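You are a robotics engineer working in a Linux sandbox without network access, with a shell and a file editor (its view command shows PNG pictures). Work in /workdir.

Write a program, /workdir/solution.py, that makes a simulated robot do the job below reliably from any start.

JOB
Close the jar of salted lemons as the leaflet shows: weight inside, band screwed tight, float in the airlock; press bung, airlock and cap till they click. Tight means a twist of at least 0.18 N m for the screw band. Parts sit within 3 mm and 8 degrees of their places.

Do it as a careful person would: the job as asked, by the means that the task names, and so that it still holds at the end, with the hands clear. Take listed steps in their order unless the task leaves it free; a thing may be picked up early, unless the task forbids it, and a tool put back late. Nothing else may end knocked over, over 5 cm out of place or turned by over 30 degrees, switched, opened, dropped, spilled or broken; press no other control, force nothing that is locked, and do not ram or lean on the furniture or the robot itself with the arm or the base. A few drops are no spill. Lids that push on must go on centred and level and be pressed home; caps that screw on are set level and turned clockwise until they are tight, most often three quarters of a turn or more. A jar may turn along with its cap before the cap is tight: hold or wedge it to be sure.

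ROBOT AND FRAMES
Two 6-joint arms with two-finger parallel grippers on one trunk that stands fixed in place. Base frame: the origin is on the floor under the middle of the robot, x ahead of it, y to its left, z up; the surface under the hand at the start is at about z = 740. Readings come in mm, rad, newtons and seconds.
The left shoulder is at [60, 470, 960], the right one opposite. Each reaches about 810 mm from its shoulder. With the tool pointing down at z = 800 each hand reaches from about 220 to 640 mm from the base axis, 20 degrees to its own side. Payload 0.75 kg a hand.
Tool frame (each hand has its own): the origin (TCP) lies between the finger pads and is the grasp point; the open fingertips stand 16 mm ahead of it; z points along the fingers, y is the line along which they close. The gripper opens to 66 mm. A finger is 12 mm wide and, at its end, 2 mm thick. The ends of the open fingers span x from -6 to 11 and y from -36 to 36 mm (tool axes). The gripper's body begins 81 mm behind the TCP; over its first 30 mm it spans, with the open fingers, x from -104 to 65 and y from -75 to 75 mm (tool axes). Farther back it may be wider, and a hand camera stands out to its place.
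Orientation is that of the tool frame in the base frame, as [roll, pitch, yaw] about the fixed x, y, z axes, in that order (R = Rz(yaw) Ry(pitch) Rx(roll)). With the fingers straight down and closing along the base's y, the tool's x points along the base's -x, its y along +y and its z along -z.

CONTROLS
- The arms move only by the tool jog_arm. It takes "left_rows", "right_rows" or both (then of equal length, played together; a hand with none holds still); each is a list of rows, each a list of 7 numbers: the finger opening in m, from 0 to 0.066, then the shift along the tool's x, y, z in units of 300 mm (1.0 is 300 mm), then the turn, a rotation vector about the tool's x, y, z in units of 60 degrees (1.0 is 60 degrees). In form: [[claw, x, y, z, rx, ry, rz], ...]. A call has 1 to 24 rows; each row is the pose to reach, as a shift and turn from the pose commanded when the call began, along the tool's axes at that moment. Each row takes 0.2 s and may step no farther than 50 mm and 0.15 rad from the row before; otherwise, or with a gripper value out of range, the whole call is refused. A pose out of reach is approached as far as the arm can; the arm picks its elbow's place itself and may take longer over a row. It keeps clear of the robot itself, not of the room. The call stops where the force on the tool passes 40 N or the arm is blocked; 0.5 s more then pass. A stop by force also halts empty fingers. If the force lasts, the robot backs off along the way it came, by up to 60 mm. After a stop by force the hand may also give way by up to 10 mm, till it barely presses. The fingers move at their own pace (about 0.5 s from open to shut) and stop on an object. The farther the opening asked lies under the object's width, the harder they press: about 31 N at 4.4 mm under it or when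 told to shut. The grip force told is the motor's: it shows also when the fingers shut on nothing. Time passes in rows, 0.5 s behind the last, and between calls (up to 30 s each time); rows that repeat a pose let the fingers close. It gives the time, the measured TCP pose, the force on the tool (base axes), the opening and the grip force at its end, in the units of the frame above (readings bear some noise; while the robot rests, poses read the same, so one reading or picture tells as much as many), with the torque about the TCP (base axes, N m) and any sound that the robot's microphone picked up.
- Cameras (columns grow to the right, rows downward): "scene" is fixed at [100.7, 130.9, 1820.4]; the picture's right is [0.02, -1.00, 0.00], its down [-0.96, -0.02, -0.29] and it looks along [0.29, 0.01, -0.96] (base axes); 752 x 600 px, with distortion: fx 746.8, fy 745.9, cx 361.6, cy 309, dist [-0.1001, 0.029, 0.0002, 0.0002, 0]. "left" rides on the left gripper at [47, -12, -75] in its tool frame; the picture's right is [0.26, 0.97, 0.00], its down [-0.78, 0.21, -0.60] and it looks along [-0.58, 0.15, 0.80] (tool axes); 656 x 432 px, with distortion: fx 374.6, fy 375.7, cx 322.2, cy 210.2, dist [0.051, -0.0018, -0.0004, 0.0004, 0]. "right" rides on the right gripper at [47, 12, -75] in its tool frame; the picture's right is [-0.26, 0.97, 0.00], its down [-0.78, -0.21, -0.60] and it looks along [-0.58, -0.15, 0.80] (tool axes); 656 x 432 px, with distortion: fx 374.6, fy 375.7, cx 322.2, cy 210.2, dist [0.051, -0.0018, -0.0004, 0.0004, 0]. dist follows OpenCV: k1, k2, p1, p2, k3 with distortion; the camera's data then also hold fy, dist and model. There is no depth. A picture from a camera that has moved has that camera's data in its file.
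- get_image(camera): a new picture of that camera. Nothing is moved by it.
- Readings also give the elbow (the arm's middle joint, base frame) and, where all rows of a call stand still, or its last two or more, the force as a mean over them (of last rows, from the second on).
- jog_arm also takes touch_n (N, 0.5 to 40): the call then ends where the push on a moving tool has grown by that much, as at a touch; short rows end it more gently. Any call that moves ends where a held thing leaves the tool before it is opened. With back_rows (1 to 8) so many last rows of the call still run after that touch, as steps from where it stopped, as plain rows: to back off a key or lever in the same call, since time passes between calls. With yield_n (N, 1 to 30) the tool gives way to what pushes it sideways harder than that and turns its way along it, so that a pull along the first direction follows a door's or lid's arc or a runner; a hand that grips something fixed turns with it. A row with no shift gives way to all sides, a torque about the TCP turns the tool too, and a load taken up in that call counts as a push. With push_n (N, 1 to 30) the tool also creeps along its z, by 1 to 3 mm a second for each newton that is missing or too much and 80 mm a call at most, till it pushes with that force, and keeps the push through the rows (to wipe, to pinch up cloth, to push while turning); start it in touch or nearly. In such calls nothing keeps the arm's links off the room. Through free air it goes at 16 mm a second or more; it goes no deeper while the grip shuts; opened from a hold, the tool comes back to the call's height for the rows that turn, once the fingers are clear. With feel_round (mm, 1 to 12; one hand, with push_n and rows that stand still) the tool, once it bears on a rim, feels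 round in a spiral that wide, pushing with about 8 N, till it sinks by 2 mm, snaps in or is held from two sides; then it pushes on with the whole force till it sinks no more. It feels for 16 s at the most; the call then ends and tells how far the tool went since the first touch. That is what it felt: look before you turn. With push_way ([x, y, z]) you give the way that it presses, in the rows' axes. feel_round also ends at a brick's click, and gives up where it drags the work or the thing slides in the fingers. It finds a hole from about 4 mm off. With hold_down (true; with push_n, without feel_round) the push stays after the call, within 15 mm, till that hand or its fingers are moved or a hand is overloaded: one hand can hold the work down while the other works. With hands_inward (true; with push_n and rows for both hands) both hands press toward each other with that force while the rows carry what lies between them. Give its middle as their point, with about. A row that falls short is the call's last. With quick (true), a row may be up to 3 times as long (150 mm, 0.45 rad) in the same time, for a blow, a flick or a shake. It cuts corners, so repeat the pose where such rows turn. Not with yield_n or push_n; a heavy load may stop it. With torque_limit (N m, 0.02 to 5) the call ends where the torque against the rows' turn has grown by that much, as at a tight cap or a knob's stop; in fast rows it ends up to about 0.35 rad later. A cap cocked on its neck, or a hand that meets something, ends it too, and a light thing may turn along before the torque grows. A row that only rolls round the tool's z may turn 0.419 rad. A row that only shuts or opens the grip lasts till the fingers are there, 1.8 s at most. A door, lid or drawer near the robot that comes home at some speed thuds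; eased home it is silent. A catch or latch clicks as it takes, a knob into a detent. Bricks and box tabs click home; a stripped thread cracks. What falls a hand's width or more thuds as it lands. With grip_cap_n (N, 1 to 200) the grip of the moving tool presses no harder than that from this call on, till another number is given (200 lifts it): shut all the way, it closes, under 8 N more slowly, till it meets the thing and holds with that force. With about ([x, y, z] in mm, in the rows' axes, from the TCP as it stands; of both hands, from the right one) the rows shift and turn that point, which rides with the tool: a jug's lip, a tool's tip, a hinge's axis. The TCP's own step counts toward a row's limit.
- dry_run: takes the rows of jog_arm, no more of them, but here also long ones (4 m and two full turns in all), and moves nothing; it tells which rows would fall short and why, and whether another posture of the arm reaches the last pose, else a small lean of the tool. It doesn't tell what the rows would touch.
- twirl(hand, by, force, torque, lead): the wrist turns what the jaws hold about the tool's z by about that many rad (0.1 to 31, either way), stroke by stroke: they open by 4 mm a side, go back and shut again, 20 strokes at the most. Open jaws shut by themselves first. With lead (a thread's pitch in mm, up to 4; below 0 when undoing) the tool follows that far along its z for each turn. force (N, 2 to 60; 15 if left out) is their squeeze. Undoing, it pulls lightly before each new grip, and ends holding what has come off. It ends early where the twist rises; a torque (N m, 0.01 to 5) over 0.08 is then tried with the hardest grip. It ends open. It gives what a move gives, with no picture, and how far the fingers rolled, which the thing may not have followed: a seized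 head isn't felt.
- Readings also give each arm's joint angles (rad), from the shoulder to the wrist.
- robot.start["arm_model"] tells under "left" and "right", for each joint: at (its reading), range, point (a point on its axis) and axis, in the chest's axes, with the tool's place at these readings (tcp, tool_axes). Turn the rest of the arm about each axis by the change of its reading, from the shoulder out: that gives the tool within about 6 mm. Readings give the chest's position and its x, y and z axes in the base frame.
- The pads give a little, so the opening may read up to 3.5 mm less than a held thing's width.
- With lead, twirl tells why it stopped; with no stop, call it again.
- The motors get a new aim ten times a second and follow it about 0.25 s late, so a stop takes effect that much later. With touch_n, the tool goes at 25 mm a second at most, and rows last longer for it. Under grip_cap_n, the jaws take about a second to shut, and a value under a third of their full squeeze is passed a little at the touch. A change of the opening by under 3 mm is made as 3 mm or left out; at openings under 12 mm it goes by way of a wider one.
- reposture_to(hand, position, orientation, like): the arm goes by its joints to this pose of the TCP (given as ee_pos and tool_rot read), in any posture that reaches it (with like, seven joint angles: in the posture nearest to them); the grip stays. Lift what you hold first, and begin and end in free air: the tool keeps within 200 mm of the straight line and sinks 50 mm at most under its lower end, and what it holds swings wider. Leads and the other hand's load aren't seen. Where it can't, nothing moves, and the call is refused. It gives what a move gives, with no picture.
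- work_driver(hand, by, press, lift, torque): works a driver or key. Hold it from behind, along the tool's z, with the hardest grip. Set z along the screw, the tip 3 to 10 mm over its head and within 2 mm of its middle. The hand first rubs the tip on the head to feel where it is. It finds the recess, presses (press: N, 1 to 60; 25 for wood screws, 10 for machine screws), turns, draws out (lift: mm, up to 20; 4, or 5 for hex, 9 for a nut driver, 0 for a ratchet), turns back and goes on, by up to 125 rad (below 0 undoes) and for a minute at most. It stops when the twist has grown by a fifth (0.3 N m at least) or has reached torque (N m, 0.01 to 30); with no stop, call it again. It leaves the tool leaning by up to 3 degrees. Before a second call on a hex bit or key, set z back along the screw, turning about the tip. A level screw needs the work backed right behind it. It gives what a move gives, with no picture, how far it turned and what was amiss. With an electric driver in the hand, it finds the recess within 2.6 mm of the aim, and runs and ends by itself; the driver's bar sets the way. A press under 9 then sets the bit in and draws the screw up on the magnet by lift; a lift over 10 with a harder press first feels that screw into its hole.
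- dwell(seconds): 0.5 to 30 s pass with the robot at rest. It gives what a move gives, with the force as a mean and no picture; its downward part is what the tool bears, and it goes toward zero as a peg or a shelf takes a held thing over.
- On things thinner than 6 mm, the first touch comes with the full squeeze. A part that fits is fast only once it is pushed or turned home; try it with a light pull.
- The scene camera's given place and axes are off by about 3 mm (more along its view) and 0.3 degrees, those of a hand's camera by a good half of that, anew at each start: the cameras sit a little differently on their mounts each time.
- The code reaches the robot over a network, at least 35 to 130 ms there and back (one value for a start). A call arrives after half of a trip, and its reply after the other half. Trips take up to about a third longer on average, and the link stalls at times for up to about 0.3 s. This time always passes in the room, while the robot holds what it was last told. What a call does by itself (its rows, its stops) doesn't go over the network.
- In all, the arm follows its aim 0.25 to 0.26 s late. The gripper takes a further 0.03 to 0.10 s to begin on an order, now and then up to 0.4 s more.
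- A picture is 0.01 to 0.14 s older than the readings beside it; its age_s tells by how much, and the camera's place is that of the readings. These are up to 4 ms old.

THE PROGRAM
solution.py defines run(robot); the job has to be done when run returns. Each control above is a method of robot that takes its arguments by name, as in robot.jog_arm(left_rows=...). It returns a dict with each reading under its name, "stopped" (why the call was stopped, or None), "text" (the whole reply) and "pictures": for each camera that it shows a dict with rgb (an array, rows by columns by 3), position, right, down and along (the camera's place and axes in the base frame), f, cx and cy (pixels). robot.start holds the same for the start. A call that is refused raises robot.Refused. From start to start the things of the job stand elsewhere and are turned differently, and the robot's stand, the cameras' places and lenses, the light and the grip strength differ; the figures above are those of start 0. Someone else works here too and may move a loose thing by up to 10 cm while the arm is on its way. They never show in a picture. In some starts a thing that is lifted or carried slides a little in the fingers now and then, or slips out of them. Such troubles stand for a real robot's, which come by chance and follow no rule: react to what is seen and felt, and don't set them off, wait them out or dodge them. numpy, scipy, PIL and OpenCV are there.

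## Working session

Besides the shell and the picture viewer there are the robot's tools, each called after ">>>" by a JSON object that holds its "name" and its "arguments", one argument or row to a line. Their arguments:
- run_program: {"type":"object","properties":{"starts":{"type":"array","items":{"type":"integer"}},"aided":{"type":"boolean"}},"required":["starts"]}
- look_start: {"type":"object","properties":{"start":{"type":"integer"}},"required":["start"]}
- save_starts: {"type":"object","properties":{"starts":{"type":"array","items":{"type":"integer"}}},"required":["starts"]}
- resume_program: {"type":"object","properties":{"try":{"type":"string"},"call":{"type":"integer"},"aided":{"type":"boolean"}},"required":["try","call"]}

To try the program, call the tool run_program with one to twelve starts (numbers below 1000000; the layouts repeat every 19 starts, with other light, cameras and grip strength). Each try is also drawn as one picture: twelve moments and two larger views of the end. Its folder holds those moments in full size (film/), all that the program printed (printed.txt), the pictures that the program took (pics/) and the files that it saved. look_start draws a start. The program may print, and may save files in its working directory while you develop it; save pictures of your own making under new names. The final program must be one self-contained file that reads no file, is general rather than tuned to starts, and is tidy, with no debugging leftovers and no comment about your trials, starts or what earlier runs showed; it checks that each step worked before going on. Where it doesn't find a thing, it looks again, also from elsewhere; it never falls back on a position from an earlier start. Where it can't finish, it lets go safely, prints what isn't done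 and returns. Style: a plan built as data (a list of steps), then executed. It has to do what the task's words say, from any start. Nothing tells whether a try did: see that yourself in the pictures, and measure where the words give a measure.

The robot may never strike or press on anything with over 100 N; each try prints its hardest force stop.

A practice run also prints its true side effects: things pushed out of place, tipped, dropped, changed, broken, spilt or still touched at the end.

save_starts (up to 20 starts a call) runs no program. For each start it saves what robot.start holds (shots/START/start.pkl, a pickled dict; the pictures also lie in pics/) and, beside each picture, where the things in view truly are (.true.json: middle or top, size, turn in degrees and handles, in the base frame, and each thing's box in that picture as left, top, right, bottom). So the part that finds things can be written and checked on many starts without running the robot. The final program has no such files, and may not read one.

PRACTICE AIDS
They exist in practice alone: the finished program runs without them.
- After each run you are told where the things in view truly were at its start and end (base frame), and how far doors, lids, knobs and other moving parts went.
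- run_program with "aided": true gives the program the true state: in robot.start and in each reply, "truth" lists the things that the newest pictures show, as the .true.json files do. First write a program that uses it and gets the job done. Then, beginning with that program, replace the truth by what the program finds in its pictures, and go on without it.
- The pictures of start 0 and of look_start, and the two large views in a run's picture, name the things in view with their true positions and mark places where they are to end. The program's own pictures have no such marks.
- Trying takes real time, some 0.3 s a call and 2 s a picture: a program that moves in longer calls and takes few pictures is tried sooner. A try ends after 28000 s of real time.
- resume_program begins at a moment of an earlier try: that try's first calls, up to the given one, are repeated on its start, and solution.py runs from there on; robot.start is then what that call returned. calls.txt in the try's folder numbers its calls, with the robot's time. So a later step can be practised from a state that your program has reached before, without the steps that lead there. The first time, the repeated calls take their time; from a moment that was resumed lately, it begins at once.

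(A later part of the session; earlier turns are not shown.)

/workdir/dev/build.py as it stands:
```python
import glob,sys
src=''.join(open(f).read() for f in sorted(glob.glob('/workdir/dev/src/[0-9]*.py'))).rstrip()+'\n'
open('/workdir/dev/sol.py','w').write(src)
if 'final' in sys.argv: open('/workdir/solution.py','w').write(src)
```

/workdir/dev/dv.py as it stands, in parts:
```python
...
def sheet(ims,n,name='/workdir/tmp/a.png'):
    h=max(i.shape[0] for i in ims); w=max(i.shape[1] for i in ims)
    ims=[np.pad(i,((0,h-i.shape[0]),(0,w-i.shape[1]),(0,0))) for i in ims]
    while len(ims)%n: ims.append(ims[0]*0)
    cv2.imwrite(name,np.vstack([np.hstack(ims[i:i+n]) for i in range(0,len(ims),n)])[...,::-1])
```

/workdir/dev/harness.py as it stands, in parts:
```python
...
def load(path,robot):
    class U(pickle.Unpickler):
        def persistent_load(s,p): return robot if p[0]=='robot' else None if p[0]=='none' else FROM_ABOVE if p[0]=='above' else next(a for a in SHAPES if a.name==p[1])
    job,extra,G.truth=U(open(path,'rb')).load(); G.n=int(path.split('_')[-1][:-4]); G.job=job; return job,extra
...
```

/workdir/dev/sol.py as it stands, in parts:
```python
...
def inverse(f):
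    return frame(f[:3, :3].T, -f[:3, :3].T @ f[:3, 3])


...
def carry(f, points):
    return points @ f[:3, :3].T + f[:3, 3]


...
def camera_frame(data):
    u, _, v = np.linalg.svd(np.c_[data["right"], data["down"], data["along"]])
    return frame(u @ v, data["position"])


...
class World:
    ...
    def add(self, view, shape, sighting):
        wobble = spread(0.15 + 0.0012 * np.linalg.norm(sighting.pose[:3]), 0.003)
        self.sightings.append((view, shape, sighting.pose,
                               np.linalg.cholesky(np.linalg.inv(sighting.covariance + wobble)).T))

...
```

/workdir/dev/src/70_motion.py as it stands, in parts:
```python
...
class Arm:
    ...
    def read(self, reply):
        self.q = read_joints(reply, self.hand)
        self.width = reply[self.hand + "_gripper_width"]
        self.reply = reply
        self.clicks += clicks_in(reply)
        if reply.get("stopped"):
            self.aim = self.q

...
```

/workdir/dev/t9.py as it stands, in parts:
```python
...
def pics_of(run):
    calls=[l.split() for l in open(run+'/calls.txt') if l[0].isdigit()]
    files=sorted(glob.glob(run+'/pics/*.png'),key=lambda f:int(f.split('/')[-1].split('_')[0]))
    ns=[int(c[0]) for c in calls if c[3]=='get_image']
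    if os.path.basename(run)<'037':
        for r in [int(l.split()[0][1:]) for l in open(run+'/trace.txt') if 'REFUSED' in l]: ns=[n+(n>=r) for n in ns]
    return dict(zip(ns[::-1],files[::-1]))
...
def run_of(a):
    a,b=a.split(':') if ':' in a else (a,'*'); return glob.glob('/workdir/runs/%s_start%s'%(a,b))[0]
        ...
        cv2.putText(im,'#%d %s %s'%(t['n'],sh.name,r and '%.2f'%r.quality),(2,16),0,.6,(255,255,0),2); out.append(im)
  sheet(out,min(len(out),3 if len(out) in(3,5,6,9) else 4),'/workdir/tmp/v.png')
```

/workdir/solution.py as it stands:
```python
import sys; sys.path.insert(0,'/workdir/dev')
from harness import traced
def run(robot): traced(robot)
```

```bash
cd /workdir; python dev/build.py final; cat dev/src/10_geom.py dev/src/20_arm.py dev/src/70_motion.py; python - <<'E'
import ast,re,collections
s=open('/workdir/solution.py').read(); t=ast.parse(s)
print('lines',s.count('\n'),'long',[i+1 for i,l in enumerate(s.split('\n')) if len(l)>120],'trailing',[i+1 for i,l in enumerate(s.split('\n')) if l!=l.rstrip()])
words=collections.Counter(re.findall(r'[A-Za-z_]\w*',s))
names=set()
for n in ast.walk(t):
    if isinstance(n,(ast.FunctionDef,ast.ClassDef)): names.add(n.name)
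    elif isinstance(n,ast.Name) and isinstance(n.ctx,ast.Store): names.add(n.id)
    elif isinstance(n,ast.Attribute) and isinstance(n.ctx,ast.Store): names.add(n.attr)
    elif isinstance(n,ast.alias): names.add(n.asname or n.name)
    elif isinstance(n,ast.arg): names.add(n.arg)
print('once',[n for n in names if words[n]<2])
for f in ast.walk(t):
    if isinstance(f,ast.FunctionDef):
        st={n.id for n in ast.walk(f) if isinstance(n,ast.Name) and isinstance(n.ctx,ast.Store)}|{a.arg for a in f.args.args}
        ld={n.id for n in ast.walk(f) if isinstance(n,ast.Name) and isinstance(n.ctx,ast.Load)}
        if st-ld-{'_','self'}: print(f.name,st-ld)
print(re.findall(r'.*(?:truth|open\(|pickle|debug|trial|start \d|earlier run).*',s))
E
```

```text
# ---------------------------------------------------------------- geometry

def turn(vector):
    return cv2.Rodrigues(np.asarray(vector, float))[0]


def turn_vector(matrix):
    return Rotation.from_matrix(matrix).as_rotvec()


def turn_y(angle):
    c, s = np.cos(angle), np.sin(angle)
    return np.array([[c, 0, s], [0, 1, 0], [-s, 0, c]])


def turn_z(angle):
    c, s = np.cos(angle), np.sin(angle)
    return np.array([[c, -s, 0], [s, c, 0], [0, 0, 1]])


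def frame(axes=np.eye(3), origin=(0, 0, 0)):
    result = np.eye(4)
    result[:3, :3], result[:3, 3] = axes, origin
    return result


def inverse(f):
    return frame(f[:3, :3].T, -f[:3, :3].T @ f[:3, 3])


def swing(vector, pivot, shift=0.0):
    """The motion that turns by a rotation vector about a pivot and then shifts."""
    axes = turn(vector)
    return frame(axes, pivot - axes @ pivot + shift)


def raised(f, height):
    return frame(origin=height * UP) @ f


def carry(f, points):
    return points @ f[:3, :3].T + f[:3, 3]


def carry_pose(f, pose):
    """A round part's pose is six numbers: its middle and its axis."""
    return np.r_[carry(f, pose[:3]), f[:3, :3] @ pose[3:]]


def alike(a, b, gate):
    """Whether two poses lie within this distance and point about the same way."""
    return np.linalg.norm(a[:3] - b[:3]) < gate and a[3:] @ b[3:] > 0.9


def unit(vector):
    return vector / (np.linalg.norm(vector, axis=-1, keepdims=True) + 1e-12)


def wrap(angle):
    return (angle + np.pi) % (2 * np.pi) - np.pi


def ramp(value):
    return np.clip(value, 0, 1)


def passes(eye, rays, solid):
    """Which rays from the eye miss a convex solid, given as rows (a, b, c, d) with a x + b y + c z <= d."""
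    rate = rays @ solid[:, :3].T + 1e-9
    cut = (solid[:, 3] - solid[:, :3] @ eye) / rate
    return np.where(rate < 0, cut, 0).max(-1) >= np.where(rate > 0, cut, 1).min(-1)


def spread(position, tilt):
    """Covariance of a pose with these standard deviations."""
    return np.diag([position ** 2] * 3 + [tilt ** 2] * 3).astype(float)


def tool_axes(heading, lean):
    """Fingers down and leaning towards the heading; a positive lean has the camera underneath."""
    return turn_z(heading) @ turn_y(np.pi - lean)


# ---------------------------------------------------------------- the arms

UPPER_ARM, ELBOW_BEND, FOREARM, HAND = np.hypot(60, 300), np.arctan2(60, 300), 300.0, 199.7
JOINT_LOW = np.array([-3.054, -1.815, 0.035, -3.054, -1.833, -3.054])
JOINT_HIGH = np.array([3.054, 1.222, 3.107, 3.054, 2.199, 3.054])
STIFFNESS = np.array([70.0, 265.0, 227.0, 58.0, 75.0, 20.0])  # N m per rad
FINGERTIP = np.array([3.0, 0.0, 16.0])
OPEN = 66.0


def shoulder(hand):
    return np.array([60.0, 470.0 * SIDE[hand], 960.0])


def chain(hand, q):
    """The tool frame, the joints' axes and a point on each axis."""
    sign = -SIDE[hand]
    base = turn_z(sign * q[0])
    root = shoulder(hand)
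    elbow = root + base @ turn_y(q[1] + ELBOW_BEND)[:, 2] * UPPER_ARM
    fore = base @ turn_y(q[1] + q[2])
    wrist = elbow + fore[:, 2] * FOREARM
    rolled = fore @ turn_z(sign * q[3])
    tool = rolled @ turn_y(q[4]) @ turn_z(sign * q[5])
    axes = np.array([sign * UP, base[:, 1], base[:, 1], sign * fore[:, 2], rolled[:, 1], sign * tool[:, 2]])
    return frame(tool, wrist + tool[:, 2] * HAND), axes, np.array([root, root, elbow, wrist, wrist, wrist])


def jacobian(hand, q):
    tool, axes, points = chain(hand, q)
    return np.vstack([np.cross(axes, tool[:3, 3] - points).T, axes.T])


def postures(hand, tool):
    """The joint angles, for both ways of bending the wrist, that put the tool there."""
    sign = -SIDE[hand]
    wrist = tool[:3, 3] - HAND * tool[:3, 2] - shoulder(hand)
    cosine = (wrist @ wrist - UPPER_ARM ** 2 - FOREARM ** 2) / (2 * UPPER_ARM * FOREARM)
    if abs(cosine) > 1:
        return []
    heading, bend = np.arctan2(wrist[1], wrist[0]), np.arccos(cosine)
    rise = (np.arctan2(np.hypot(wrist[0], wrist[1]), wrist[2])
            - np.arctan2(FOREARM * np.sin(bend), UPPER_ARM + FOREARM * cosine))
    m = (turn_z(heading) @ turn_y(rise + bend)).T @ tool[:3, :3]
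    arm = [sign * heading, rise - ELBOW_BEND, bend + ELBOW_BEND]
    a, b, c = np.arctan2(m[1, 2], m[0, 2]), np.arccos(np.clip(m[2, 2], -1, 1)), np.arctan2(m[2, 1], -m[2, 0])
    return [np.array(arm + [sign * a, b, sign * c]),
            np.array(arm + [wrap(sign * a + np.pi), -b, wrap(sign * c + np.pi)])]


def read_joints(reply, hand):
    """The joint angles, refined by the finer reading of the tool's pose."""
    q = np.delete(reply[hand + "_joint angles"], 2)
    tool = chain(hand, q)[0]
    axes = Rotation.from_euler("xyz", reply[hand + "_tool_rot"]).as_matrix()
    weight = 1 / np.array([0.2] * 3 + [0.0012] * 3)
    miss = np.r_[reply[hand + "_ee_pos"] - tool[:3, 3], turn_vector(axes @ tool[:3, :3].T)] * weight
    j = jacobian(hand, q) * weight[:, None]
    return q + np.linalg.solve(j.T @ j + np.eye(6) / 0.0006 ** 2, j.T @ miss)


def joint_lag(hand, q, push=0.0):
    """How far the commands lead the joints: the mean, from gravity, and the half-width, from friction.

    The shoulder's friction grows with its load, of which a downward push takes some away.
    """
    tool, axes, points = chain(hand, q)
    masses = [(1, 0.8, (points[1] + points[2]) / 2), (2, 1.0, 0.55 * points[2] + 0.45 * points[3]),
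              (5, 1.0, carry(tool, np.array([-15.0, 0.0, -120.0])))]
    load = np.array([9.81e-3 * sum(kg * axes[j] @ np.cross(UP, at - points[j]) for last, kg, at in masses if last >= j)
                     for j in range(6)])
    mean = -load * [0, 2.4, 1.8, 11, 6.3, 0]
    relief = push / 1000 * axes[1] @ np.cross(UP, tool[:3, 3] - points[1])
    half = np.array([2.5, 4.2 + 1.15 * abs(load[1] - relief), 7.8, 2.5, 3.2, 2.5])
    return mean / 1000, half / 1000


# ---------------------------------------------------------------- moving

def hand_spheres(opening):
    """Rows (x, y, z, radius) that stand for a hand in its tool frame, the fingertips first."""
    rows = [(x, side * (opening / 2 + y), 16 - back, 0.5 + 0.1 * back)
            for back in (0, 7, 15, 25, 38, 52, 66) for side in (1, -1)
            for x in (8 + 0.19 * back, -2 - 0.34 * back) for y in (0.05 * back, 1.9 + 0.4 * back)]
    rows += [(x, y, -88, 18) for x in (-14, 14) for y in (-64, -32, 0, 32, 64)]
    rows += [(x, y, z, 20) for x, z in ((-92, -104), (-66, -104), (-92, -128), (53, -82)) for y in (-12, 12)]
    rows += [(0, 0, z, 42) for z in (-125, -160, -200)]
    return np.array(rows)


def clearance(room, parts, hand, q, world, opening, load=None):
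    """The least gap between an arm, with the (shape, pose in the tool frame) that it holds, and all else."""
    tool, _, joints = chain(hand, q + world.offsets(hand))
    spheres = hand_spheres(opening)
    if load is not None:
        shape, pose = load
        a = np.arange(10) * np.pi / 5
        rims = [np.c_[r * np.cos(a), r * np.sin(a), z - shape.height / 2 + 0 * a]
                for r, *ends in shape.bulk for z in ends]
        rims = carry(shape.facing(pose), np.vstack(rims))
        spheres = np.vstack([spheres, np.c_[rims, np.ones(len(rims))]])
    points = carry(world.base(hand), np.vstack([carry(tool, spheres[:, :3]), np.linspace(joints[2], joints[3], 6)]))
    radii = np.r_[spheres[:, 3], [42] * 6]
    over_table = (points[:, 2] - TABLE - radii) * np.where(radii < 3, 10, 1)
    return min((room.distance(points, parts) - radii).min(), over_table.min())


def strain(q):
    """How awkward a posture is; infinite if it's out of range."""
    margin = np.minimum(q - JOINT_LOW, JOINT_HIGH - q)
    if margin.min() < 0.1 or q[2] < 0.5:
        return np.inf
    return ((ramp(1 - margin / 0.45) ** 2).sum() + 3 * ramp((1 - q[2]) / 0.5) ** 2
            + 4 * ramp(1 - abs(q[4]) / 0.45) ** 2 + 0.15 * q[3] ** 2 + 0.05 * q[5] ** 2)


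def clicks_in(reply):
    """The push fits that were heard to snap in, less those heard to pop out again."""
    heard = reply.get("text", "").partition("heard:")[2].partition("\n")[0]
    return heard.count("snap") + heard.count("click") - heard.count("pop")


class Arm:
    """Moves an arm to true poses, allowing for the sag and the friction of its joints."""

    def __init__(self, robot, world, hand):
        self.robot, self.world, self.hand = robot, world, hand
        self.opening, self.clicks = OPEN, 0
        self.read(robot.start)
        self.aim = self.q

    def read(self, reply):
        self.q = read_joints(reply, self.hand)
        self.width = reply[self.hand + "_gripper_width"]
        self.reply = reply
        self.clicks += clicks_in(reply)
        if reply.get("stopped"):
            self.aim = self.q

    @property
    def tool(self):
        return self.world.tool(self.hand, self.q)

    def nearest(self, tool, q):
        """The posture for a tool pose that follows on from q, or None if that's out of range."""
        options = [q + wrap(option - q) for option in self.world.postures(self.hand, tool)]
        best = min(options, key=lambda option: np.abs(option - q).sum(), default=None)
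        return best if options and (best > JOINT_LOW + 0.02).all() and (best < JOINT_HIGH - 0.02).all() else None

    def aims(self, path, push=0.0):
        """The joint commands that lead the arm through these postures."""
        before, aims = self.q, []
        mean, half = joint_lag(self.hand, before, push)
        drag = np.clip(self.aim - before - mean, -1.5 * half, 1.5 * half)
        for q in path:
            mean, half = joint_lag(self.hand, q, push)
            drag = np.where(q - before > 0.0006, np.maximum(drag, 0.85 * half), drag)
            drag = np.where(q - before < -0.0006, np.minimum(drag, -0.85 * half), drag)
            aims.append(q + mean + drag)
            before = q
        return aims

    def play(self, aims, **options):
        """Sends joint commands as rows, with more rows in between where they lie far apart."""
        steps, last = [], self.aim
        for aim in aims:
            change = inverse(chain(self.hand, last)[0]) @ chain(self.hand, aim)[0]
            count = 1 + int(max(np.linalg.norm(change[:3, 3]) / 40, np.linalg.norm(turn_vector(change[:3, :3])) / 0.13))
            steps += list(np.linspace(last, aim, count + 1)[1:])
            last = aim
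        for first in range(0, len(steps), 24):
            origin, rows = inverse(chain(self.hand, self.aim)[0]), []
            for self.aim in steps[first:first + 24]:
                change = origin @ chain(self.hand, self.aim)[0]
                rows.append([self.opening / 1000, *(change[:3, 3] / 300), *(turn_vector(change[:3, :3]) * 3 / np.pi)])
            self.read(self.robot.jog_arm(**{self.hand + "_rows": np.array(rows).tolist()}, **options))
            if self.reply["stopped"]:
                break
            if "out of reach" in self.reply["text"]:
                self.aim = self.q + joint_lag(self.hand, self.q)[0]
                raise Setback("the arm falls short")
        return self.reply

    def path(self, goal, pace):
        """Postures along the straight way to a tool pose, at most pace mm apart."""
        start, q, path = self.tool, self.q, []
        shift, rotation = goal[:3, 3] - start[:3, 3], turn_vector(goal[:3, :3] @ start[:3, :3].T)
        count = 1 + int(max(np.linalg.norm(shift) / pace, np.linalg.norm(rotation) / 0.1))
        for share in np.linspace(0, 1, count + 1)[1:]:
            q = self.nearest(swing(share * rotation, start[:3, 3], share * shift) @ start, q)
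            if q is None:
                raise Setback("the arm doesn't reach there")
            path.append(q)
        return path

    def miss(self, goal):
        return carry(self.tool, FINGERTIP) - carry(goal, FINGERTIP)

    def move(self, goal, pace=8.0):
        """Goes straight to a tool pose. Returns by how much it stays off."""
        aims = self.aims(self.path(goal, pace))
        if self.play(aims + aims[-1:])["stopped"]:
            raise Setback(self.reply["stopped"])
        return self.miss(goal)

    def home_in(self, goal, tolerance):
        """Corrects until the fingertips are within the tolerance, mostly by the joints with little friction."""
        miss = self.move(goal)
        for _ in range(8):
            if np.hypot(*miss[:2]) > 3.5 or abs(miss[2]) > 2.5:
                miss = self.move(goal)
            elif np.hypot(*miss[:2]) > tolerance:
                j = jacobian(self.hand, self.q) * [1, 0, 0, 1, 1, 0]
                j = (j[:3] + np.cross(j[3:].T, self.tool[:3, :3] @ FINGERTIP).T)[:2]
                self.play(self.aims([self.q - j.T @ np.linalg.solve(j @ j.T + 40 ** 2 * np.eye(2), miss[:2])]) * 2)
                miss = self.miss(goal)

    def lower(self, goal):
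        """Goes down to a tool pose, and asks for more if it stays short. Returns by how much it still does."""
        short = self.move(goal, 4)[2]
        if short > 1.5:
            self.move(raised(goal, -min(short, 3)), 4)
        return self.miss(goal)[2]

    def rise(self, height):
        """Goes straight up by this much, or by as much of it as is within reach. Returns by how much it stays low."""
        for share in np.linspace(1, 0, 7):
            goal = raised(self.tool, share * height)
            q = self.nearest(goal, self.q)
            if q is not None and q[2] > ELBOW_BEND + 0.1:
                return -self.move(goal)[2]
        return 0.0

    def swing_to(self, q, splits=3):
        """Goes to a posture by the joints, in shorter legs if the robot refuses the whole way."""
        aim = self.aims([q])[0]
        tool = chain(self.hand, aim)[0]
        try:
            reply = self.robot.reposture_to(
                hand=self.hand, position=tool[:3, 3].tolist(), like=np.insert(aim, 2, 0).tolist(),
                orientation=Rotation.from_matrix(tool[:3, :3]).as_euler("xyz").tolist())
        except self.robot.Refused as refusal:
            if not splits:
                raise Setback(f"the arm finds no way ({refusal})") from refusal
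            for stop in ((self.q + q) / 2, q):
                self.swing_to(stop, splits - 1)
            return
        self.aim = aim
        self.read(reply)
        if reply["stopped"]:
            raise Setback(reply["stopped"])

    def grip(self, opening, **options):
        if opening != self.opening:
            self.opening = opening
            self.play([self.aim] * 3, **options)

    def give(self, q, force, point):
        """The extra joint commands that make a point of the hand push with this force."""
        lever = point - self.world.tool(self.hand, q)[:3, 3]
        return jacobian(self.hand, q).T @ np.r_[force, np.cross(lever, force)] / 1000 / STIFFNESS

    def press(self, goal, force, point):
        """Pushes a point straight down, with a force that would be left if the tool reached the goal.

        Each joint is also given its friction, or the freest would move alone and push sideways.
        """
        q = self.nearest(goal, self.q)
        mean, half = joint_lag(self.hand, q)
        down = np.linalg.solve(jacobian(self.hand, q), np.r_[-UP, 0, 0, 0])
        aim = q + mean + 0.85 * half * np.clip(down / 0.0003, -1, 1) + self.give(q, -force * UP, point)
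        return self.play([*np.linspace(self.aim, aim, 5)[1:], aim])


lines 1943 long [] trailing []
once ['run']
[]
```

>>> {"name": "run_program", "arguments": {
  "starts": [110,111,112,113,114,115,116,117,118,119,120,121],
  "aided": false
}}

```text
start 110: the program ran to its end; ended at 552 s after 456 calls; force stops 0; side effects: none; picture: runs/083_start110/film.png
truly, at the start (base frame, mm): lemon jar middle [299.0, -50.0, 807.0], turned -23.0 degrees; brown weight middle [259.0, 83.0, 751.0], turned 142.0 degrees; white jar lid middle [267.0, -190.0, 750.0], turned 10.0 degrees; orange float middle [418.0, 10.0, 756.0], turned 153.0 degrees; screw band middle [302.0, -353.0, 749.0], turned -161.0 degrees; red bung middle [344.0, 234.0, 750.0], turned 7.0 degrees; airlock cup middle [371.0, 159.0, 756.0], turned 151.0 degrees; green airlock cap middle [257.0, -275.0, 746.0], turned -1.0 degrees; leaflet middle [599.0, -54.0, 873.0], turned -85.0 degrees; airlock drainer middle [430.0, 187.0, 754.0], turned -91.0 degrees; salt mill middle [640.0, 270.0, 830.0], turned -90.0 degrees; pot of basil middle [595.0, -600.0, 865.0], turned -70.0 degrees
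truly, at the end (base frame, mm): lemon jar middle [300.0, -51.0, 807.0], turned -23.0 degrees; white jar lid middle [301.0, -51.0, 879.0], turned 37.0 degrees; screw band middle [300.0, -51.0, 872.0], turned 25.0 degrees; red bung middle [301.0, -51.0, 890.0], turned 17.0 degrees; airlock cup middle [301.0, -51.0, 915.0], turned 55.0 degrees; green airlock cap middle [301.0, -51.0, 943.0], turned 19.0 degrees; airlock drainer middle [430.0, 187.0, 754.0], turned -91.0 degrees; pot of basil middle [595.0, -600.0, 865.0], turned -70.0 degrees

start 111: the program ran to its end; ended at 574 s after 475 calls; force stops 0; side effects: none; picture: runs/083_start111/film.png
truly, at the start (base frame, mm): lemon jar middle [410.0, 60.0, 807.0], turned -90.0 degrees; brown weight middle [285.0, 270.0, 751.0], turned 34.0 degrees; white jar lid middle [393.0, -53.0, 750.0], turned 171.0 degrees; orange float middle [330.0, 69.0, 756.0], turned -176.0 degrees; screw band middle [383.0, -136.0, 749.0], turned 176.0 degrees; red bung middle [473.0, 142.0, 750.0], turned -12.0 degrees; airlock cup middle [388.0, 189.0, 756.0], turned -9.0 degrees; green airlock cap middle [342.0, -254.0, 746.0], turned 48.0 degrees; airlock drainer middle [430.0, 280.0, 754.0], turned -90.0 degrees; leaflet middle [610.0, -5.0, 873.0], turned -90.0 degrees; salt mill middle [640.0, 370.0, 830.0], turned -90.0 degrees
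truly, at the end (base frame, mm): lemon jar middle [410.0, 60.0, 807.0], turned -91.0 degrees; white jar lid middle [410.0, 60.0, 879.0], turned 89.0 degrees; orange float middle [408.0, 61.0, 926.0], turned 123.0 degrees; screw band middle [410.0, 60.0, 872.0], turned 125.0 degrees; red bung middle [410.0, 60.0, 890.0], turned 21.0 degrees; airlock cup middle [410.0, 60.0, 915.0], turned -168.0 degrees; green airlock cap middle [410.0, 60.0, 943.0], turned 167.0 degrees; airlock drainer middle [430.0, 280.0, 754.0], turned -90.0 degrees; green pizza box lid flap middle [230.0, -695.0, 741.0], turned to 0.0 degrees (shut 90.0, open 0.0); pot of basil middle [595.0, -500.0, 865.0], turned -70.0 degrees; salt mill middle [640.0, 370.0, 830.0], turned -90.0 degrees
truly, parts that move: green pizza box lid flap turns from 90 (shut) to 0 (open) degrees: 0 at the start, 0 to 0 on the way, 0 at the end

start 112: the program ran to its end; ended at 671 s after 535 calls; force stops 0; side effects: none; picture: runs/083_start112/film.png
truly, at the start (base frame, mm): lemon jar middle [512.0, 63.0, 807.0], turned -80.0 degrees; brown weight middle [394.0, -59.0, 751.0], turned -107.0 degrees; white jar lid middle [371.0, -193.0, 750.0], turned 99.0 degrees; orange float middle [467.0, 173.0, 756.0], turned 134.0 degrees; screw band middle [394.0, 86.0, 749.0], turned 80.0 degrees; red bung middle [415.0, 254.0, 750.0], turned 134.0 degrees; airlock cup middle [346.0, 173.0, 756.0], turned -174.0 degrees; green airlock cap middle [472.0, -164.0, 746.0], turned -56.0 degrees; airlock drainer middle [530.0, 280.0, 754.0], turned -90.0 degrees; leaflet middle [684.0, 50.0, 873.0], turned -91.0 degrees
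truly, at the end (base frame, mm): lemon jar middle [506.0, 64.0, 807.0], turned -89.0 degrees; white jar lid middle [506.0, 64.0, 879.0], turned -17.0 degrees; orange float middle [504.0, 65.0, 926.0], turned 111.0 degrees; screw band middle [506.0, 64.0, 872.0], turned 133.0 degrees; red bung middle [506.0, 64.0, 890.0], turned 82.0 degrees; airlock cup middle [506.0, 64.0, 915.0], turned -141.0 degrees; green airlock cap middle [506.0, 64.0, 943.0], turned -18.0 degrees; green pizza box lid flap middle [330.0, -695.0, 741.0], turned to 0.0 degrees (shut 90.0, open 0.0); airlock drainer middle [530.0, 280.0, 754.0], turned -90.0 degrees
truly, parts that move: green pizza box lid flap turns from 90 (shut) to 0 (open) degrees: 0 at the start, 0 to 0 on the way, 0 at the end

start 113: the program ran to its end; ended at 594 s after 483 calls; force stops 0; side effects: none; picture: runs/083_start113/film.png
truly, at the start (base frame, mm): lemon jar middle [460.0, -46.0, 807.0], turned 83.0 degrees; brown weight middle [602.0, 253.0, 751.0], turned -51.0 degrees; white jar lid middle [390.0, -185.0, 750.0], turned -15.0 degrees; orange float middle [558.0, -301.0, 756.0], turned 119.0 degrees; screw band middle [321.0, -35.0, 749.0], turned 165.0 degrees; red bung middle [432.0, 116.0, 750.0], turned 98.0 degrees; airlock cup middle [336.0, 187.0, 756.0], turned -65.0 degrees; green airlock cap middle [460.0, -279.0, 746.0], turned -5.0 degrees; airlock drainer middle [480.0, 180.0, 754.0], turned -90.0 degrees; leaflet middle [634.0, -11.0, 873.0], turned -90.0 degrees
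truly, at the end (base frame, mm): lemon jar middle [459.0, -47.0, 807.0], turned 79.0 degrees; white jar lid middle [459.0, -48.0, 879.0], turned 151.0 degrees; orange float middle [457.0, -49.0, 926.0], turned 114.0 degrees; screw band middle [459.0, -47.0, 872.0], turned 33.0 degrees; red bung middle [459.0, -48.0, 889.0], turned 21.0 degrees; airlock cup middle [459.0, -48.0, 915.0], turned 125.0 degrees; green airlock cap middle [459.0, -48.0, 943.0], turned -5.0 degrees; airlock drainer middle [480.0, 180.0, 754.0], turned -90.0 degrees

start 114: the program ran to its end; ended at 569 s after 446 calls; force stops 0; side effects: none; picture: runs/083_start114/film.png
truly, at the start (base frame, mm): lemon jar middle [362.0, 116.0, 807.0], turned 114.0 degrees; brown weight middle [334.0, 221.0, 751.0], turned -61.0 degrees; white jar lid middle [593.0, -178.0, 750.0], turned -172.0 degrees; orange float middle [489.0, -132.0, 756.0], turned -92.0 degrees; screw band middle [405.0, -97.0, 749.0], turned -29.0 degrees; red bung middle [519.0, 441.0, 750.0], turned -35.0 degrees; airlock cup middle [471.0, 446.0, 756.0], turned 145.0 degrees; green airlock cap middle [318.0, -52.0, 746.0], turned -94.0 degrees; airlock drainer middle [480.0, 330.0, 754.0], turned -90.0 degrees; leaflet middle [633.0, 134.0, 873.0], turned -91.0 degrees; salt mill middle [690.0, 420.0, 830.0], turned -90.0 degrees
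truly, at the end (base frame, mm): lemon jar middle [361.0, 115.0, 807.0], turned 113.0 degrees; white jar lid middle [362.0, 116.0, 879.0], turned -119.0 degrees; orange float middle [360.0, 115.0, 926.0], turned -10.0 degrees; screw band middle [361.0, 115.0, 872.0], turned -108.0 degrees; red bung middle [362.0, 116.0, 890.0], turned -86.0 degrees; airlock cup middle [362.0, 116.0, 915.0], turned -148.0 degrees; green airlock cap middle [362.0, 116.0, 943.0], turned -84.0 degrees; green pizza box lid flap middle [280.0, -645.0, 741.0], turned to 0.0 degrees (shut 90.0, open 0.0); airlock drainer middle [480.0, 330.0, 754.0], turned -90.0 degrees; green pizza box lid middle [280.0, -742.0, 741.0], turned to 0.0 degrees (shut 90.0, open 0.0); green pizza box right lid wing middle [372.0, -739.0, 741.0], turned to 0.0 degrees (shut 90.0, open 0.0)
truly, parts that move: green pizza box lid flap turns from 90 (shut) to 0 (open) degrees: 0 at the start, 0 to 0 on the way, 0 at the end; green pizza box lid turns from 90 (shut) to 0 (open) degrees: 0 at the start, 0 to 0 on the way, 0 at the end; green pizza box left lid wing turns from 90 (shut) to 0 (open) degrees: 0 at the start, 0 to 0 on the way, 0 at the end; green pizza box right lid wing turns from 90 (shut) to 0 (open) degrees: 0 at the start, 0 to 0 on the way, 0 at the end

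start 115: the program ran to its end; ended at 770 s after 601 calls; force stops 0; side effects: none; picture: runs/083_start115/film.png
truly, at the start (base frame, mm): lemon jar middle [552.0, 23.0, 807.0], turned -30.0 degrees; brown weight middle [491.0, 318.0, 751.0], turned -96.0 degrees; white jar lid middle [399.0, -183.0, 750.0], turned -96.0 degrees; orange float middle [489.0, -74.0, 756.0], turned -160.0 degrees; screw band middle [589.0, -180.0, 749.0], turned -173.0 degrees; red bung middle [431.0, 157.0, 750.0], turned -156.0 degrees; airlock cup middle [507.0, 175.0, 756.0], turned -124.0 degrees; green airlock cap middle [656.0, -305.0, 746.0], turned -111.0 degrees; airlock drainer middle [551.0, 208.0, 754.0], turned -86.0 degrees
truly, at the end (base frame, mm): lemon jar middle [548.0, 25.0, 807.0], turned -40.0 degrees; white jar lid middle [548.0, 24.0, 879.0], turned 174.0 degrees; screw band middle [548.0, 25.0, 872.0], turned -45.0 degrees; red bung middle [548.0, 24.0, 890.0], turned -76.0 degrees; airlock cup middle [548.0, 24.0, 915.0], turned 95.0 degrees; green airlock cap middle [548.0, 24.0, 943.0], turned -41.0 degrees; green pizza box lid flap middle [380.0, -745.0, 741.0], turned to 0.0 degrees (shut 90.0, open 0.0)
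truly, parts that move: green pizza box lid flap turns from 90 (shut) to 0 (open) degrees: 0 at the start, 0 to 0 on the way, 0 at the end
place the airlock cup: stopped (left hand): the held thing left the tool; the commanded pose is now the measured one

start 116: the program ran to its end; ended at 694 s after 532 calls; force stops 0; side effects: none; picture: runs/083_start116/film.png
truly, at the start (base frame, mm): lemon jar middle [421.0, 216.0, 807.0], turned -27.0 degrees; brown weight middle [457.0, -101.0, 751.0], turned -26.0 degrees; white jar lid middle [473.0, 4.0, 750.0], turned 45.0 degrees; orange float middle [520.0, -64.0, 756.0], turned 57.0 degrees; screw band middle [385.0, -306.0, 749.0], turned 113.0 degrees; red bung middle [509.0, 330.0, 750.0], turned -126.0 degrees; airlock cup middle [501.0, 89.0, 756.0], turned -96.0 degrees; green airlock cap middle [519.0, -287.0, 746.0], turned -125.0 degrees; airlock drainer middle [530.0, 230.0, 754.0], turned -90.0 degrees; leaflet middle [678.0, -7.0, 873.0], turned -90.0 degrees; salt mill middle [740.0, 320.0, 830.0], turned -90.0 degrees
truly, at the end (base frame, mm): lemon jar middle [422.0, 216.0, 807.0], turned -28.0 degrees; white jar lid middle [422.0, 216.0, 879.0], turned -175.0 degrees; orange float middle [420.0, 218.0, 926.0], turned 48.0 degrees; screw band middle [422.0, 216.0, 872.0], turned -110.0 degrees; red bung middle [422.0, 216.0, 890.0], turned -112.0 degrees; airlock cup middle [422.0, 216.0, 915.0], turned 58.0 degrees; green airlock cap middle [422.0, 216.0, 943.0], turned -75.0 degrees; green pizza box lid flap middle [330.0, -745.0, 741.0], turned to 0.0 degrees (shut 90.0, open 0.0); airlock drainer middle [530.0, 230.0, 754.0], turned -90.0 degrees
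truly, parts that move: green pizza box lid flap turns from 90 (shut) to 0 (open) degrees: 0 at the start, 0 to 0 on the way, 0 at the end
place the lid: the lid isn't where it was

start 117: the program ran to its end; ended at 587 s after 464 calls; force stops 0; side effects: none; picture: runs/083_start117/film.png
truly, at the start (base frame, mm): lemon jar middle [368.0, 1.0, 807.0], turned 124.0 degrees; brown weight middle [421.0, 395.0, 751.0], turned 25.0 degrees; white jar lid middle [484.0, 59.0, 750.0], turned 43.0 degrees; orange float middle [344.0, 103.0, 756.0], turned -117.0 degrees; screw band middle [600.0, -219.0, 749.0], turned 96.0 degrees; red bung middle [351.0, 321.0, 750.0], turned -52.0 degrees; airlock cup middle [334.0, 207.0, 756.0], turned 1.0 degrees; green airlock cap middle [297.0, -128.0, 746.0], turned 76.0 degrees; leaflet middle [651.0, 68.0, 873.0], turned -91.0 degrees; airlock drainer middle [480.0, 280.0, 754.0], turned -90.0 degrees
truly, at the end (base frame, mm): lemon jar middle [368.0, 2.0, 807.0], turned 124.0 degrees; brown weight middle [366.0, 0.0, 855.0], turned -145.0 degrees; white jar lid middle [368.0, 2.0, 879.0], turned 124.0 degrees; orange float middle [367.0, 4.0, 926.0], turned -136.0 degrees; screw band middle [368.0, 2.0, 872.0], turned -164.0 degrees; red bung middle [368.0, 2.0, 889.0], turned -59.0 degrees; airlock cup middle [368.0, 2.0, 915.0], turned 171.0 degrees; green airlock cap middle [368.0, 2.0, 943.0], turned 96.0 degrees; airlock drainer middle [480.0, 280.0, 754.0], turned -90.0 degrees; green pizza box lid flap middle [280.0, -695.0, 741.0], turned to 0.0 degrees (shut 90.0, open 0.0)
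truly, parts that move: green pizza box lid flap turns from 90 (shut) to 0 (open) degrees: 0 at the start, 0 to 0 on the way, 0 at the end

start 118: the program ran to its end; ended at 661 s after 502 calls; force stops 0; side effects: none; picture: runs/083_start118/film.png
truly, at the start (base frame, mm): lemon jar middle [379.0, 125.0, 807.0], turned -29.0 degrees; brown weight middle [480.0, -85.0, 751.0], turned -140.0 degrees; white jar lid middle [357.0, -140.0, 750.0], turned -114.0 degrees; orange float middle [497.0, 123.0, 756.0], turned -6.0 degrees; screw band middle [457.0, -208.0, 749.0], turned 135.0 degrees; red bung middle [531.0, 337.0, 750.0], turned -45.0 degrees; airlock cup middle [495.0, 412.0, 756.0], turned -150.0 degrees; green airlock cap middle [562.0, -242.0, 746.0], turned -157.0 degrees; leaflet middle [661.0, 60.0, 873.0], turned -90.0 degrees; airlock drainer middle [480.0, 280.0, 754.0], turned -90.0 degrees
truly, at the end (base frame, mm): lemon jar middle [378.0, 125.0, 807.0], turned -30.0 degrees; brown weight middle [377.0, 125.0, 855.0], turned -56.0 degrees; white jar lid middle [378.0, 126.0, 879.0], turned 14.0 degrees; orange float middle [376.0, 127.0, 926.0], turned -7.0 degrees; screw band middle [378.0, 125.0, 872.0], turned 40.0 degrees; red bung middle [378.0, 126.0, 890.0], turned -119.0 degrees; airlock cup middle [378.0, 126.0, 915.0], turned 145.0 degrees; green airlock cap middle [378.0, 126.0, 943.0], turned -67.0 degrees; airlock drainer middle [480.0, 280.0, 754.0], turned -90.0 degrees; green pizza box lid flap middle [280.0, -695.0, 741.0], turned to 0.0 degrees (shut 90.0, open 0.0)
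truly, parts that move: green pizza box lid flap turns from 90 (shut) to 0 (open) degrees: 0 at the start, 0 to 0 on the way, 0 at the end
place the airlock cup: the airlock cup isn't where it was

start 119: the program ran to its end; ended at 596 s after 486 calls; force stops 0; side effects: none; picture: runs/083_start119/film.png
truly, at the start (base frame, mm): lemon jar middle [455.0, -79.0, 807.0], turned -143.0 degrees; brown weight middle [399.0, 206.0, 751.0], turned 169.0 degrees; white jar lid middle [333.0, -139.0, 750.0], turned -177.0 degrees; orange float middle [359.0, -20.0, 756.0], turned 178.0 degrees; screw band middle [353.0, 68.0, 749.0], turned 179.0 degrees; red bung middle [410.0, 285.0, 750.0], turned 131.0 degrees; airlock cup middle [447.0, 93.0, 756.0], turned -26.0 degrees; green airlock cap middle [488.0, -242.0, 746.0], turned 48.0 degrees; airlock drainer middle [480.0, 230.0, 754.0], turned -90.0 degrees; leaflet middle [638.0, -20.0, 873.0], turned -89.0 degrees
truly, at the end (base frame, mm): lemon jar middle [455.0, -80.0, 807.0], turned -144.0 degrees; brown weight middle [455.0, -81.0, 855.0], turned 79.0 degrees; white jar lid middle [454.0, -80.0, 879.0], turned 22.0 degrees; orange float middle [454.0, -81.0, 926.0], turned -171.0 degrees; screw band middle [455.0, -80.0, 872.0], turned -120.0 degrees; red bung middle [454.0, -80.0, 890.0], turned 94.0 degrees; airlock cup middle [454.0, -80.0, 915.0], turned 139.0 degrees; green airlock cap middle [454.0, -80.0, 943.0], turned 58.0 degrees; airlock drainer middle [480.0, 230.0, 754.0], turned -90.0 degrees; green pizza box lid flap middle [280.0, -745.0, 741.0], turned to 0.0 degrees (shut 90.0, open 0.0)
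truly, parts that move: green pizza box lid flap turns from 90 (shut) to 0 (open) degrees: 0 at the start, 0 to 0 on the way, 0 at the end

start 120: the program ran to its end; ended at 656 s after 517 calls; force stops 0; side effects: none; picture: runs/083_start120/film.png
truly, at the start (base frame, mm): lemon jar middle [438.0, 112.0, 807.0], turned 75.0 degrees; brown weight middle [444.0, 12.0, 751.0], turned 5.0 degrees; white jar lid middle [364.0, -46.0, 750.0], turned 175.0 degrees; orange float middle [516.0, 20.0, 756.0], turned 94.0 degrees; screw band middle [637.0, -230.0, 749.0], turned 110.0 degrees; red bung middle [513.0, 405.0, 750.0], turned 170.0 degrees; airlock cup middle [440.0, -97.0, 756.0], turned 76.0 degrees; green airlock cap middle [478.0, -92.0, 746.0], turned 119.0 degrees
truly, at the end (base frame, mm): lemon jar middle [438.0, 112.0, 807.0], turned 75.0 degrees; white jar lid middle [438.0, 113.0, 879.0], turned -46.0 degrees; orange float middle [437.0, 112.0, 926.0], turned 84.0 degrees; screw band middle [438.0, 112.0, 872.0], turned -26.0 degrees; red bung middle [438.0, 113.0, 890.0], turned 139.0 degrees; airlock cup middle [438.0, 113.0, 915.0], turned 71.0 degrees; green airlock cap middle [438.0, 113.0, 943.0], turned 128.0 degrees; green pizza box lid flap middle [330.0, -695.0, 741.0], turned to 0.0 degrees (shut 90.0, open 0.0); airlock drainer middle [530.0, 280.0, 754.0], turned -90.0 degrees
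truly, parts that move: green pizza box lid flap turns from 90 (shut) to 0 (open) degrees: 0 at the start, 0 to 0 on the way, 0 at the end
place the weight: the weight isn't where it was
place the weight: the fingers are in touch with something
place the weight: the fingers are in touch with something

start 121: the program ran to its end; ended at 727 s after 578 calls; force stops 0; side effects: none; picture: runs/083_start121/film.png
truly, at the start (base frame, mm): lemon jar middle [514.0, -44.0, 807.0], turned -9.0 degrees; brown weight middle [355.0, 21.0, 751.0], turned -103.0 degrees; white jar lid middle [402.0, -78.0, 750.0], turned 89.0 degrees; orange float middle [536.0, 149.0, 756.0], turned 87.0 degrees; screw band middle [379.0, -238.0, 749.0], turned 136.0 degrees; red bung middle [457.0, 102.0, 750.0], turned -24.0 degrees; airlock cup middle [572.0, 209.0, 756.0], turned 160.0 degrees; green airlock cap middle [518.0, -144.0, 746.0], turned -72.0 degrees; airlock drainer middle [539.0, 250.0, 754.0], turned -122.0 degrees
truly, at the end (base frame, mm): lemon jar middle [513.0, -51.0, 807.0], turned -19.0 degrees; white jar lid middle [513.0, -51.0, 879.0], turned 131.0 degrees; orange float middle [511.0, -49.0, 926.0], turned 6.0 degrees; screw band middle [513.0, -51.0, 872.0], turned -14.0 degrees; red bung middle [513.0, -51.0, 890.0], turned -86.0 degrees; airlock cup middle [513.0, -51.0, 915.0], turned -66.0 degrees; green airlock cap middle [513.0, -51.0, 943.0], turned -92.0 degrees; green pizza box lid flap middle [330.0, -695.0, 741.0], turned to 0.0 degrees (shut 90.0, open 0.0); airlock drainer middle [538.0, 251.0, 754.0], turned -121.0 degrees
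truly, parts that move: green pizza box lid flap turns from 90 (shut) to 0 (open) degrees: 0 at the start, 0 to 0 on the way, 0 at the end
place the band: the band isn't where it was
```

View /workdir/runs/083_start115/film.png

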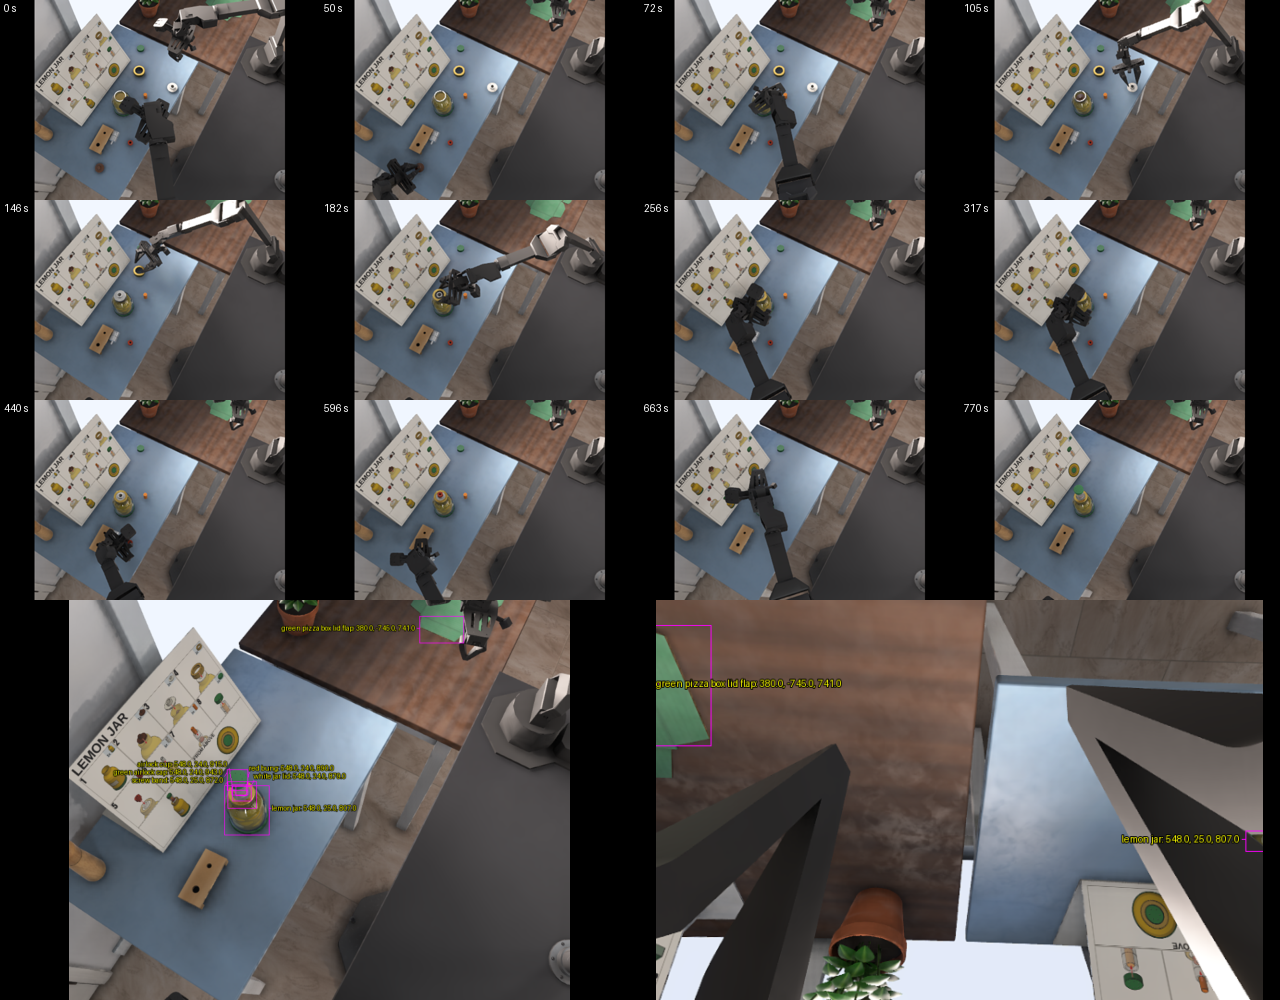

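```bash
cd /workdir; ls runs/083_start115 runs/083_start115/film; sed -n '1,3p;200,204p' runs/083_start115/calls.txt | cut -c1-260; grep -c . runs/083_start115/calls.txt; grep -iE "heard|snap|click|thud|crack" runs/083_start115/calls.txt | cut -c1-200; cat runs/083_start115/pics/$(ls runs/083_start115/pics | grep json | sed -n 30p) | head -c 600
```

```text
runs/083_start115:
calls.txt
film
film.png
pics
printed.txt
solution.py

runs/083_start115/film:
00_0s.png
01_50s.png
02_72s.png
03_105s.png
04_146s.png
05_182s.png
06_256s.png
07_317s.png
08_440s.png
09_596s.png
10_663s.png
11_770s.png
1 1.7 s reposture_to
2 3.3 s reposture_to
3 3.4 s get_image
200 249.0 s jog_arm
201 250.0 s jog_arm
202 251.8 s jog_arm
203 253.4 s jog_arm
204 256.1 s jog_arm
594
{"position": [584.0, -203.0, 863.3], "right": [0.7596, -0.6367, -0.1326], "down": [-0.6463, -0.7618, -0.0436], "along": [-0.0733, 0.1189, -0.9902], "f": 374.6, "cx": 322.2, "cy": 210.2, "fy": 375.7, "dist": [0.051, -0.0018, -0.0004, 0.0004, 0], "model": "radial", "age_s": 0.041}
```

```bash
cd /workdir/dev; cat > t33.py <<'E'
from t9 import *
jars=eval(sys.argv[2]); rows=[[],[],[]]
for s,xy in jars.items():
    run=run_of('%s:%d'%(sys.argv[1],s)); fs=sorted(glob.glob(run+'/pics/*.png'),key=lambda f:int(f.split('/')[-1].split('_')[0]))[12:]
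    def crop(f,z,size):
        d=json.load(open(f[:-4]+'.json')); p=carry(inverse(camera_frame(d)),np.array([*xy,z],float)); u=p[:2]/max(p[2],1)*d['f']+[d['cx'],d['cy']]
        near='scene' not in f and 40<p[2]<260 and -20<u[0]<676 and -30<u[1]<440 and d['position'][2]>z+60
        return near,u,size*d['f']/max(p[2],1)
    def cut(f,z,size,lab):
        _,u,r=crop(f,z,size); k=80/r
        im=cv2.warpAffine(np.array(Image.open(f)),np.array([[k,0,80-k*u[0]],[0,k,80-k*u[1]]]),(160,160),flags=cv2.INTER_AREA); cv2.putText(im,lab,(2,12),0,.45,(255,255,0),1); return im
    def groups(z):
        g=[[]]
        for f in fs:
            if crop(f,z,1)[0]: g[-1].append(f)
            elif g[-1]: g.append([])
        return [x for x in g if len(x)>2]
    a=groups(865); b=groups(940)
    rows[0].append(cut(a[0][-1],865,45,str(s))); rows[1].append(cut(b[-2][-1],935,38,str(s))); rows[2].append(cut(b[-1][-1],915,60,str(s)))
sheet(sum(rows,[]),len(jars),'/workdir/tmp/v.png')
E
python t33.py 083 "{110:(300,-51),111:(410,60),112:(508,64),113:(459,-47),114:(362,116),115:(550,24),116:(422,216),117:(368,2),118:(378,125),119:(455,-80),120:(438,112),121:(513,-48)}"
```

```text
(no output)
```

View /workdir/tmp/v.png

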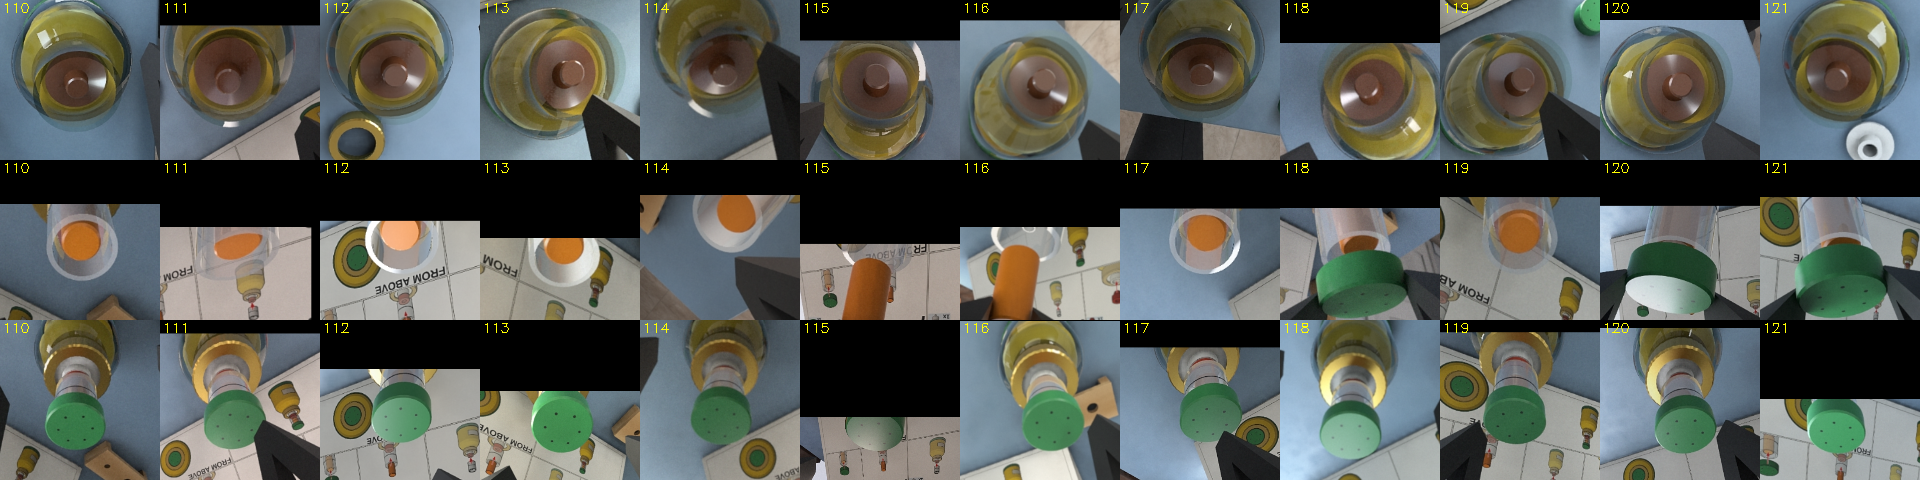

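```bash
cd /workdir/dev; python - <<'E'
from t9 import *
fs=sorted(glob.glob(run_of('083:115')+'/pics/*.png'),key=lambda f:int(f.split('/')[-1].split('_')[0]))[-35:]
ims=[]
for f in fs:
    im=cv2.resize(np.array(Image.open(f)),(270,178),interpolation=cv2.INTER_AREA); cv2.putText(im,f.split('/')[-1][:-4],(2,14),0,.5,(255,255,0),1); ims.append(im)
sheet(ims,7,'/workdir/tmp/v.png')
E
```

```text
(no output)
```

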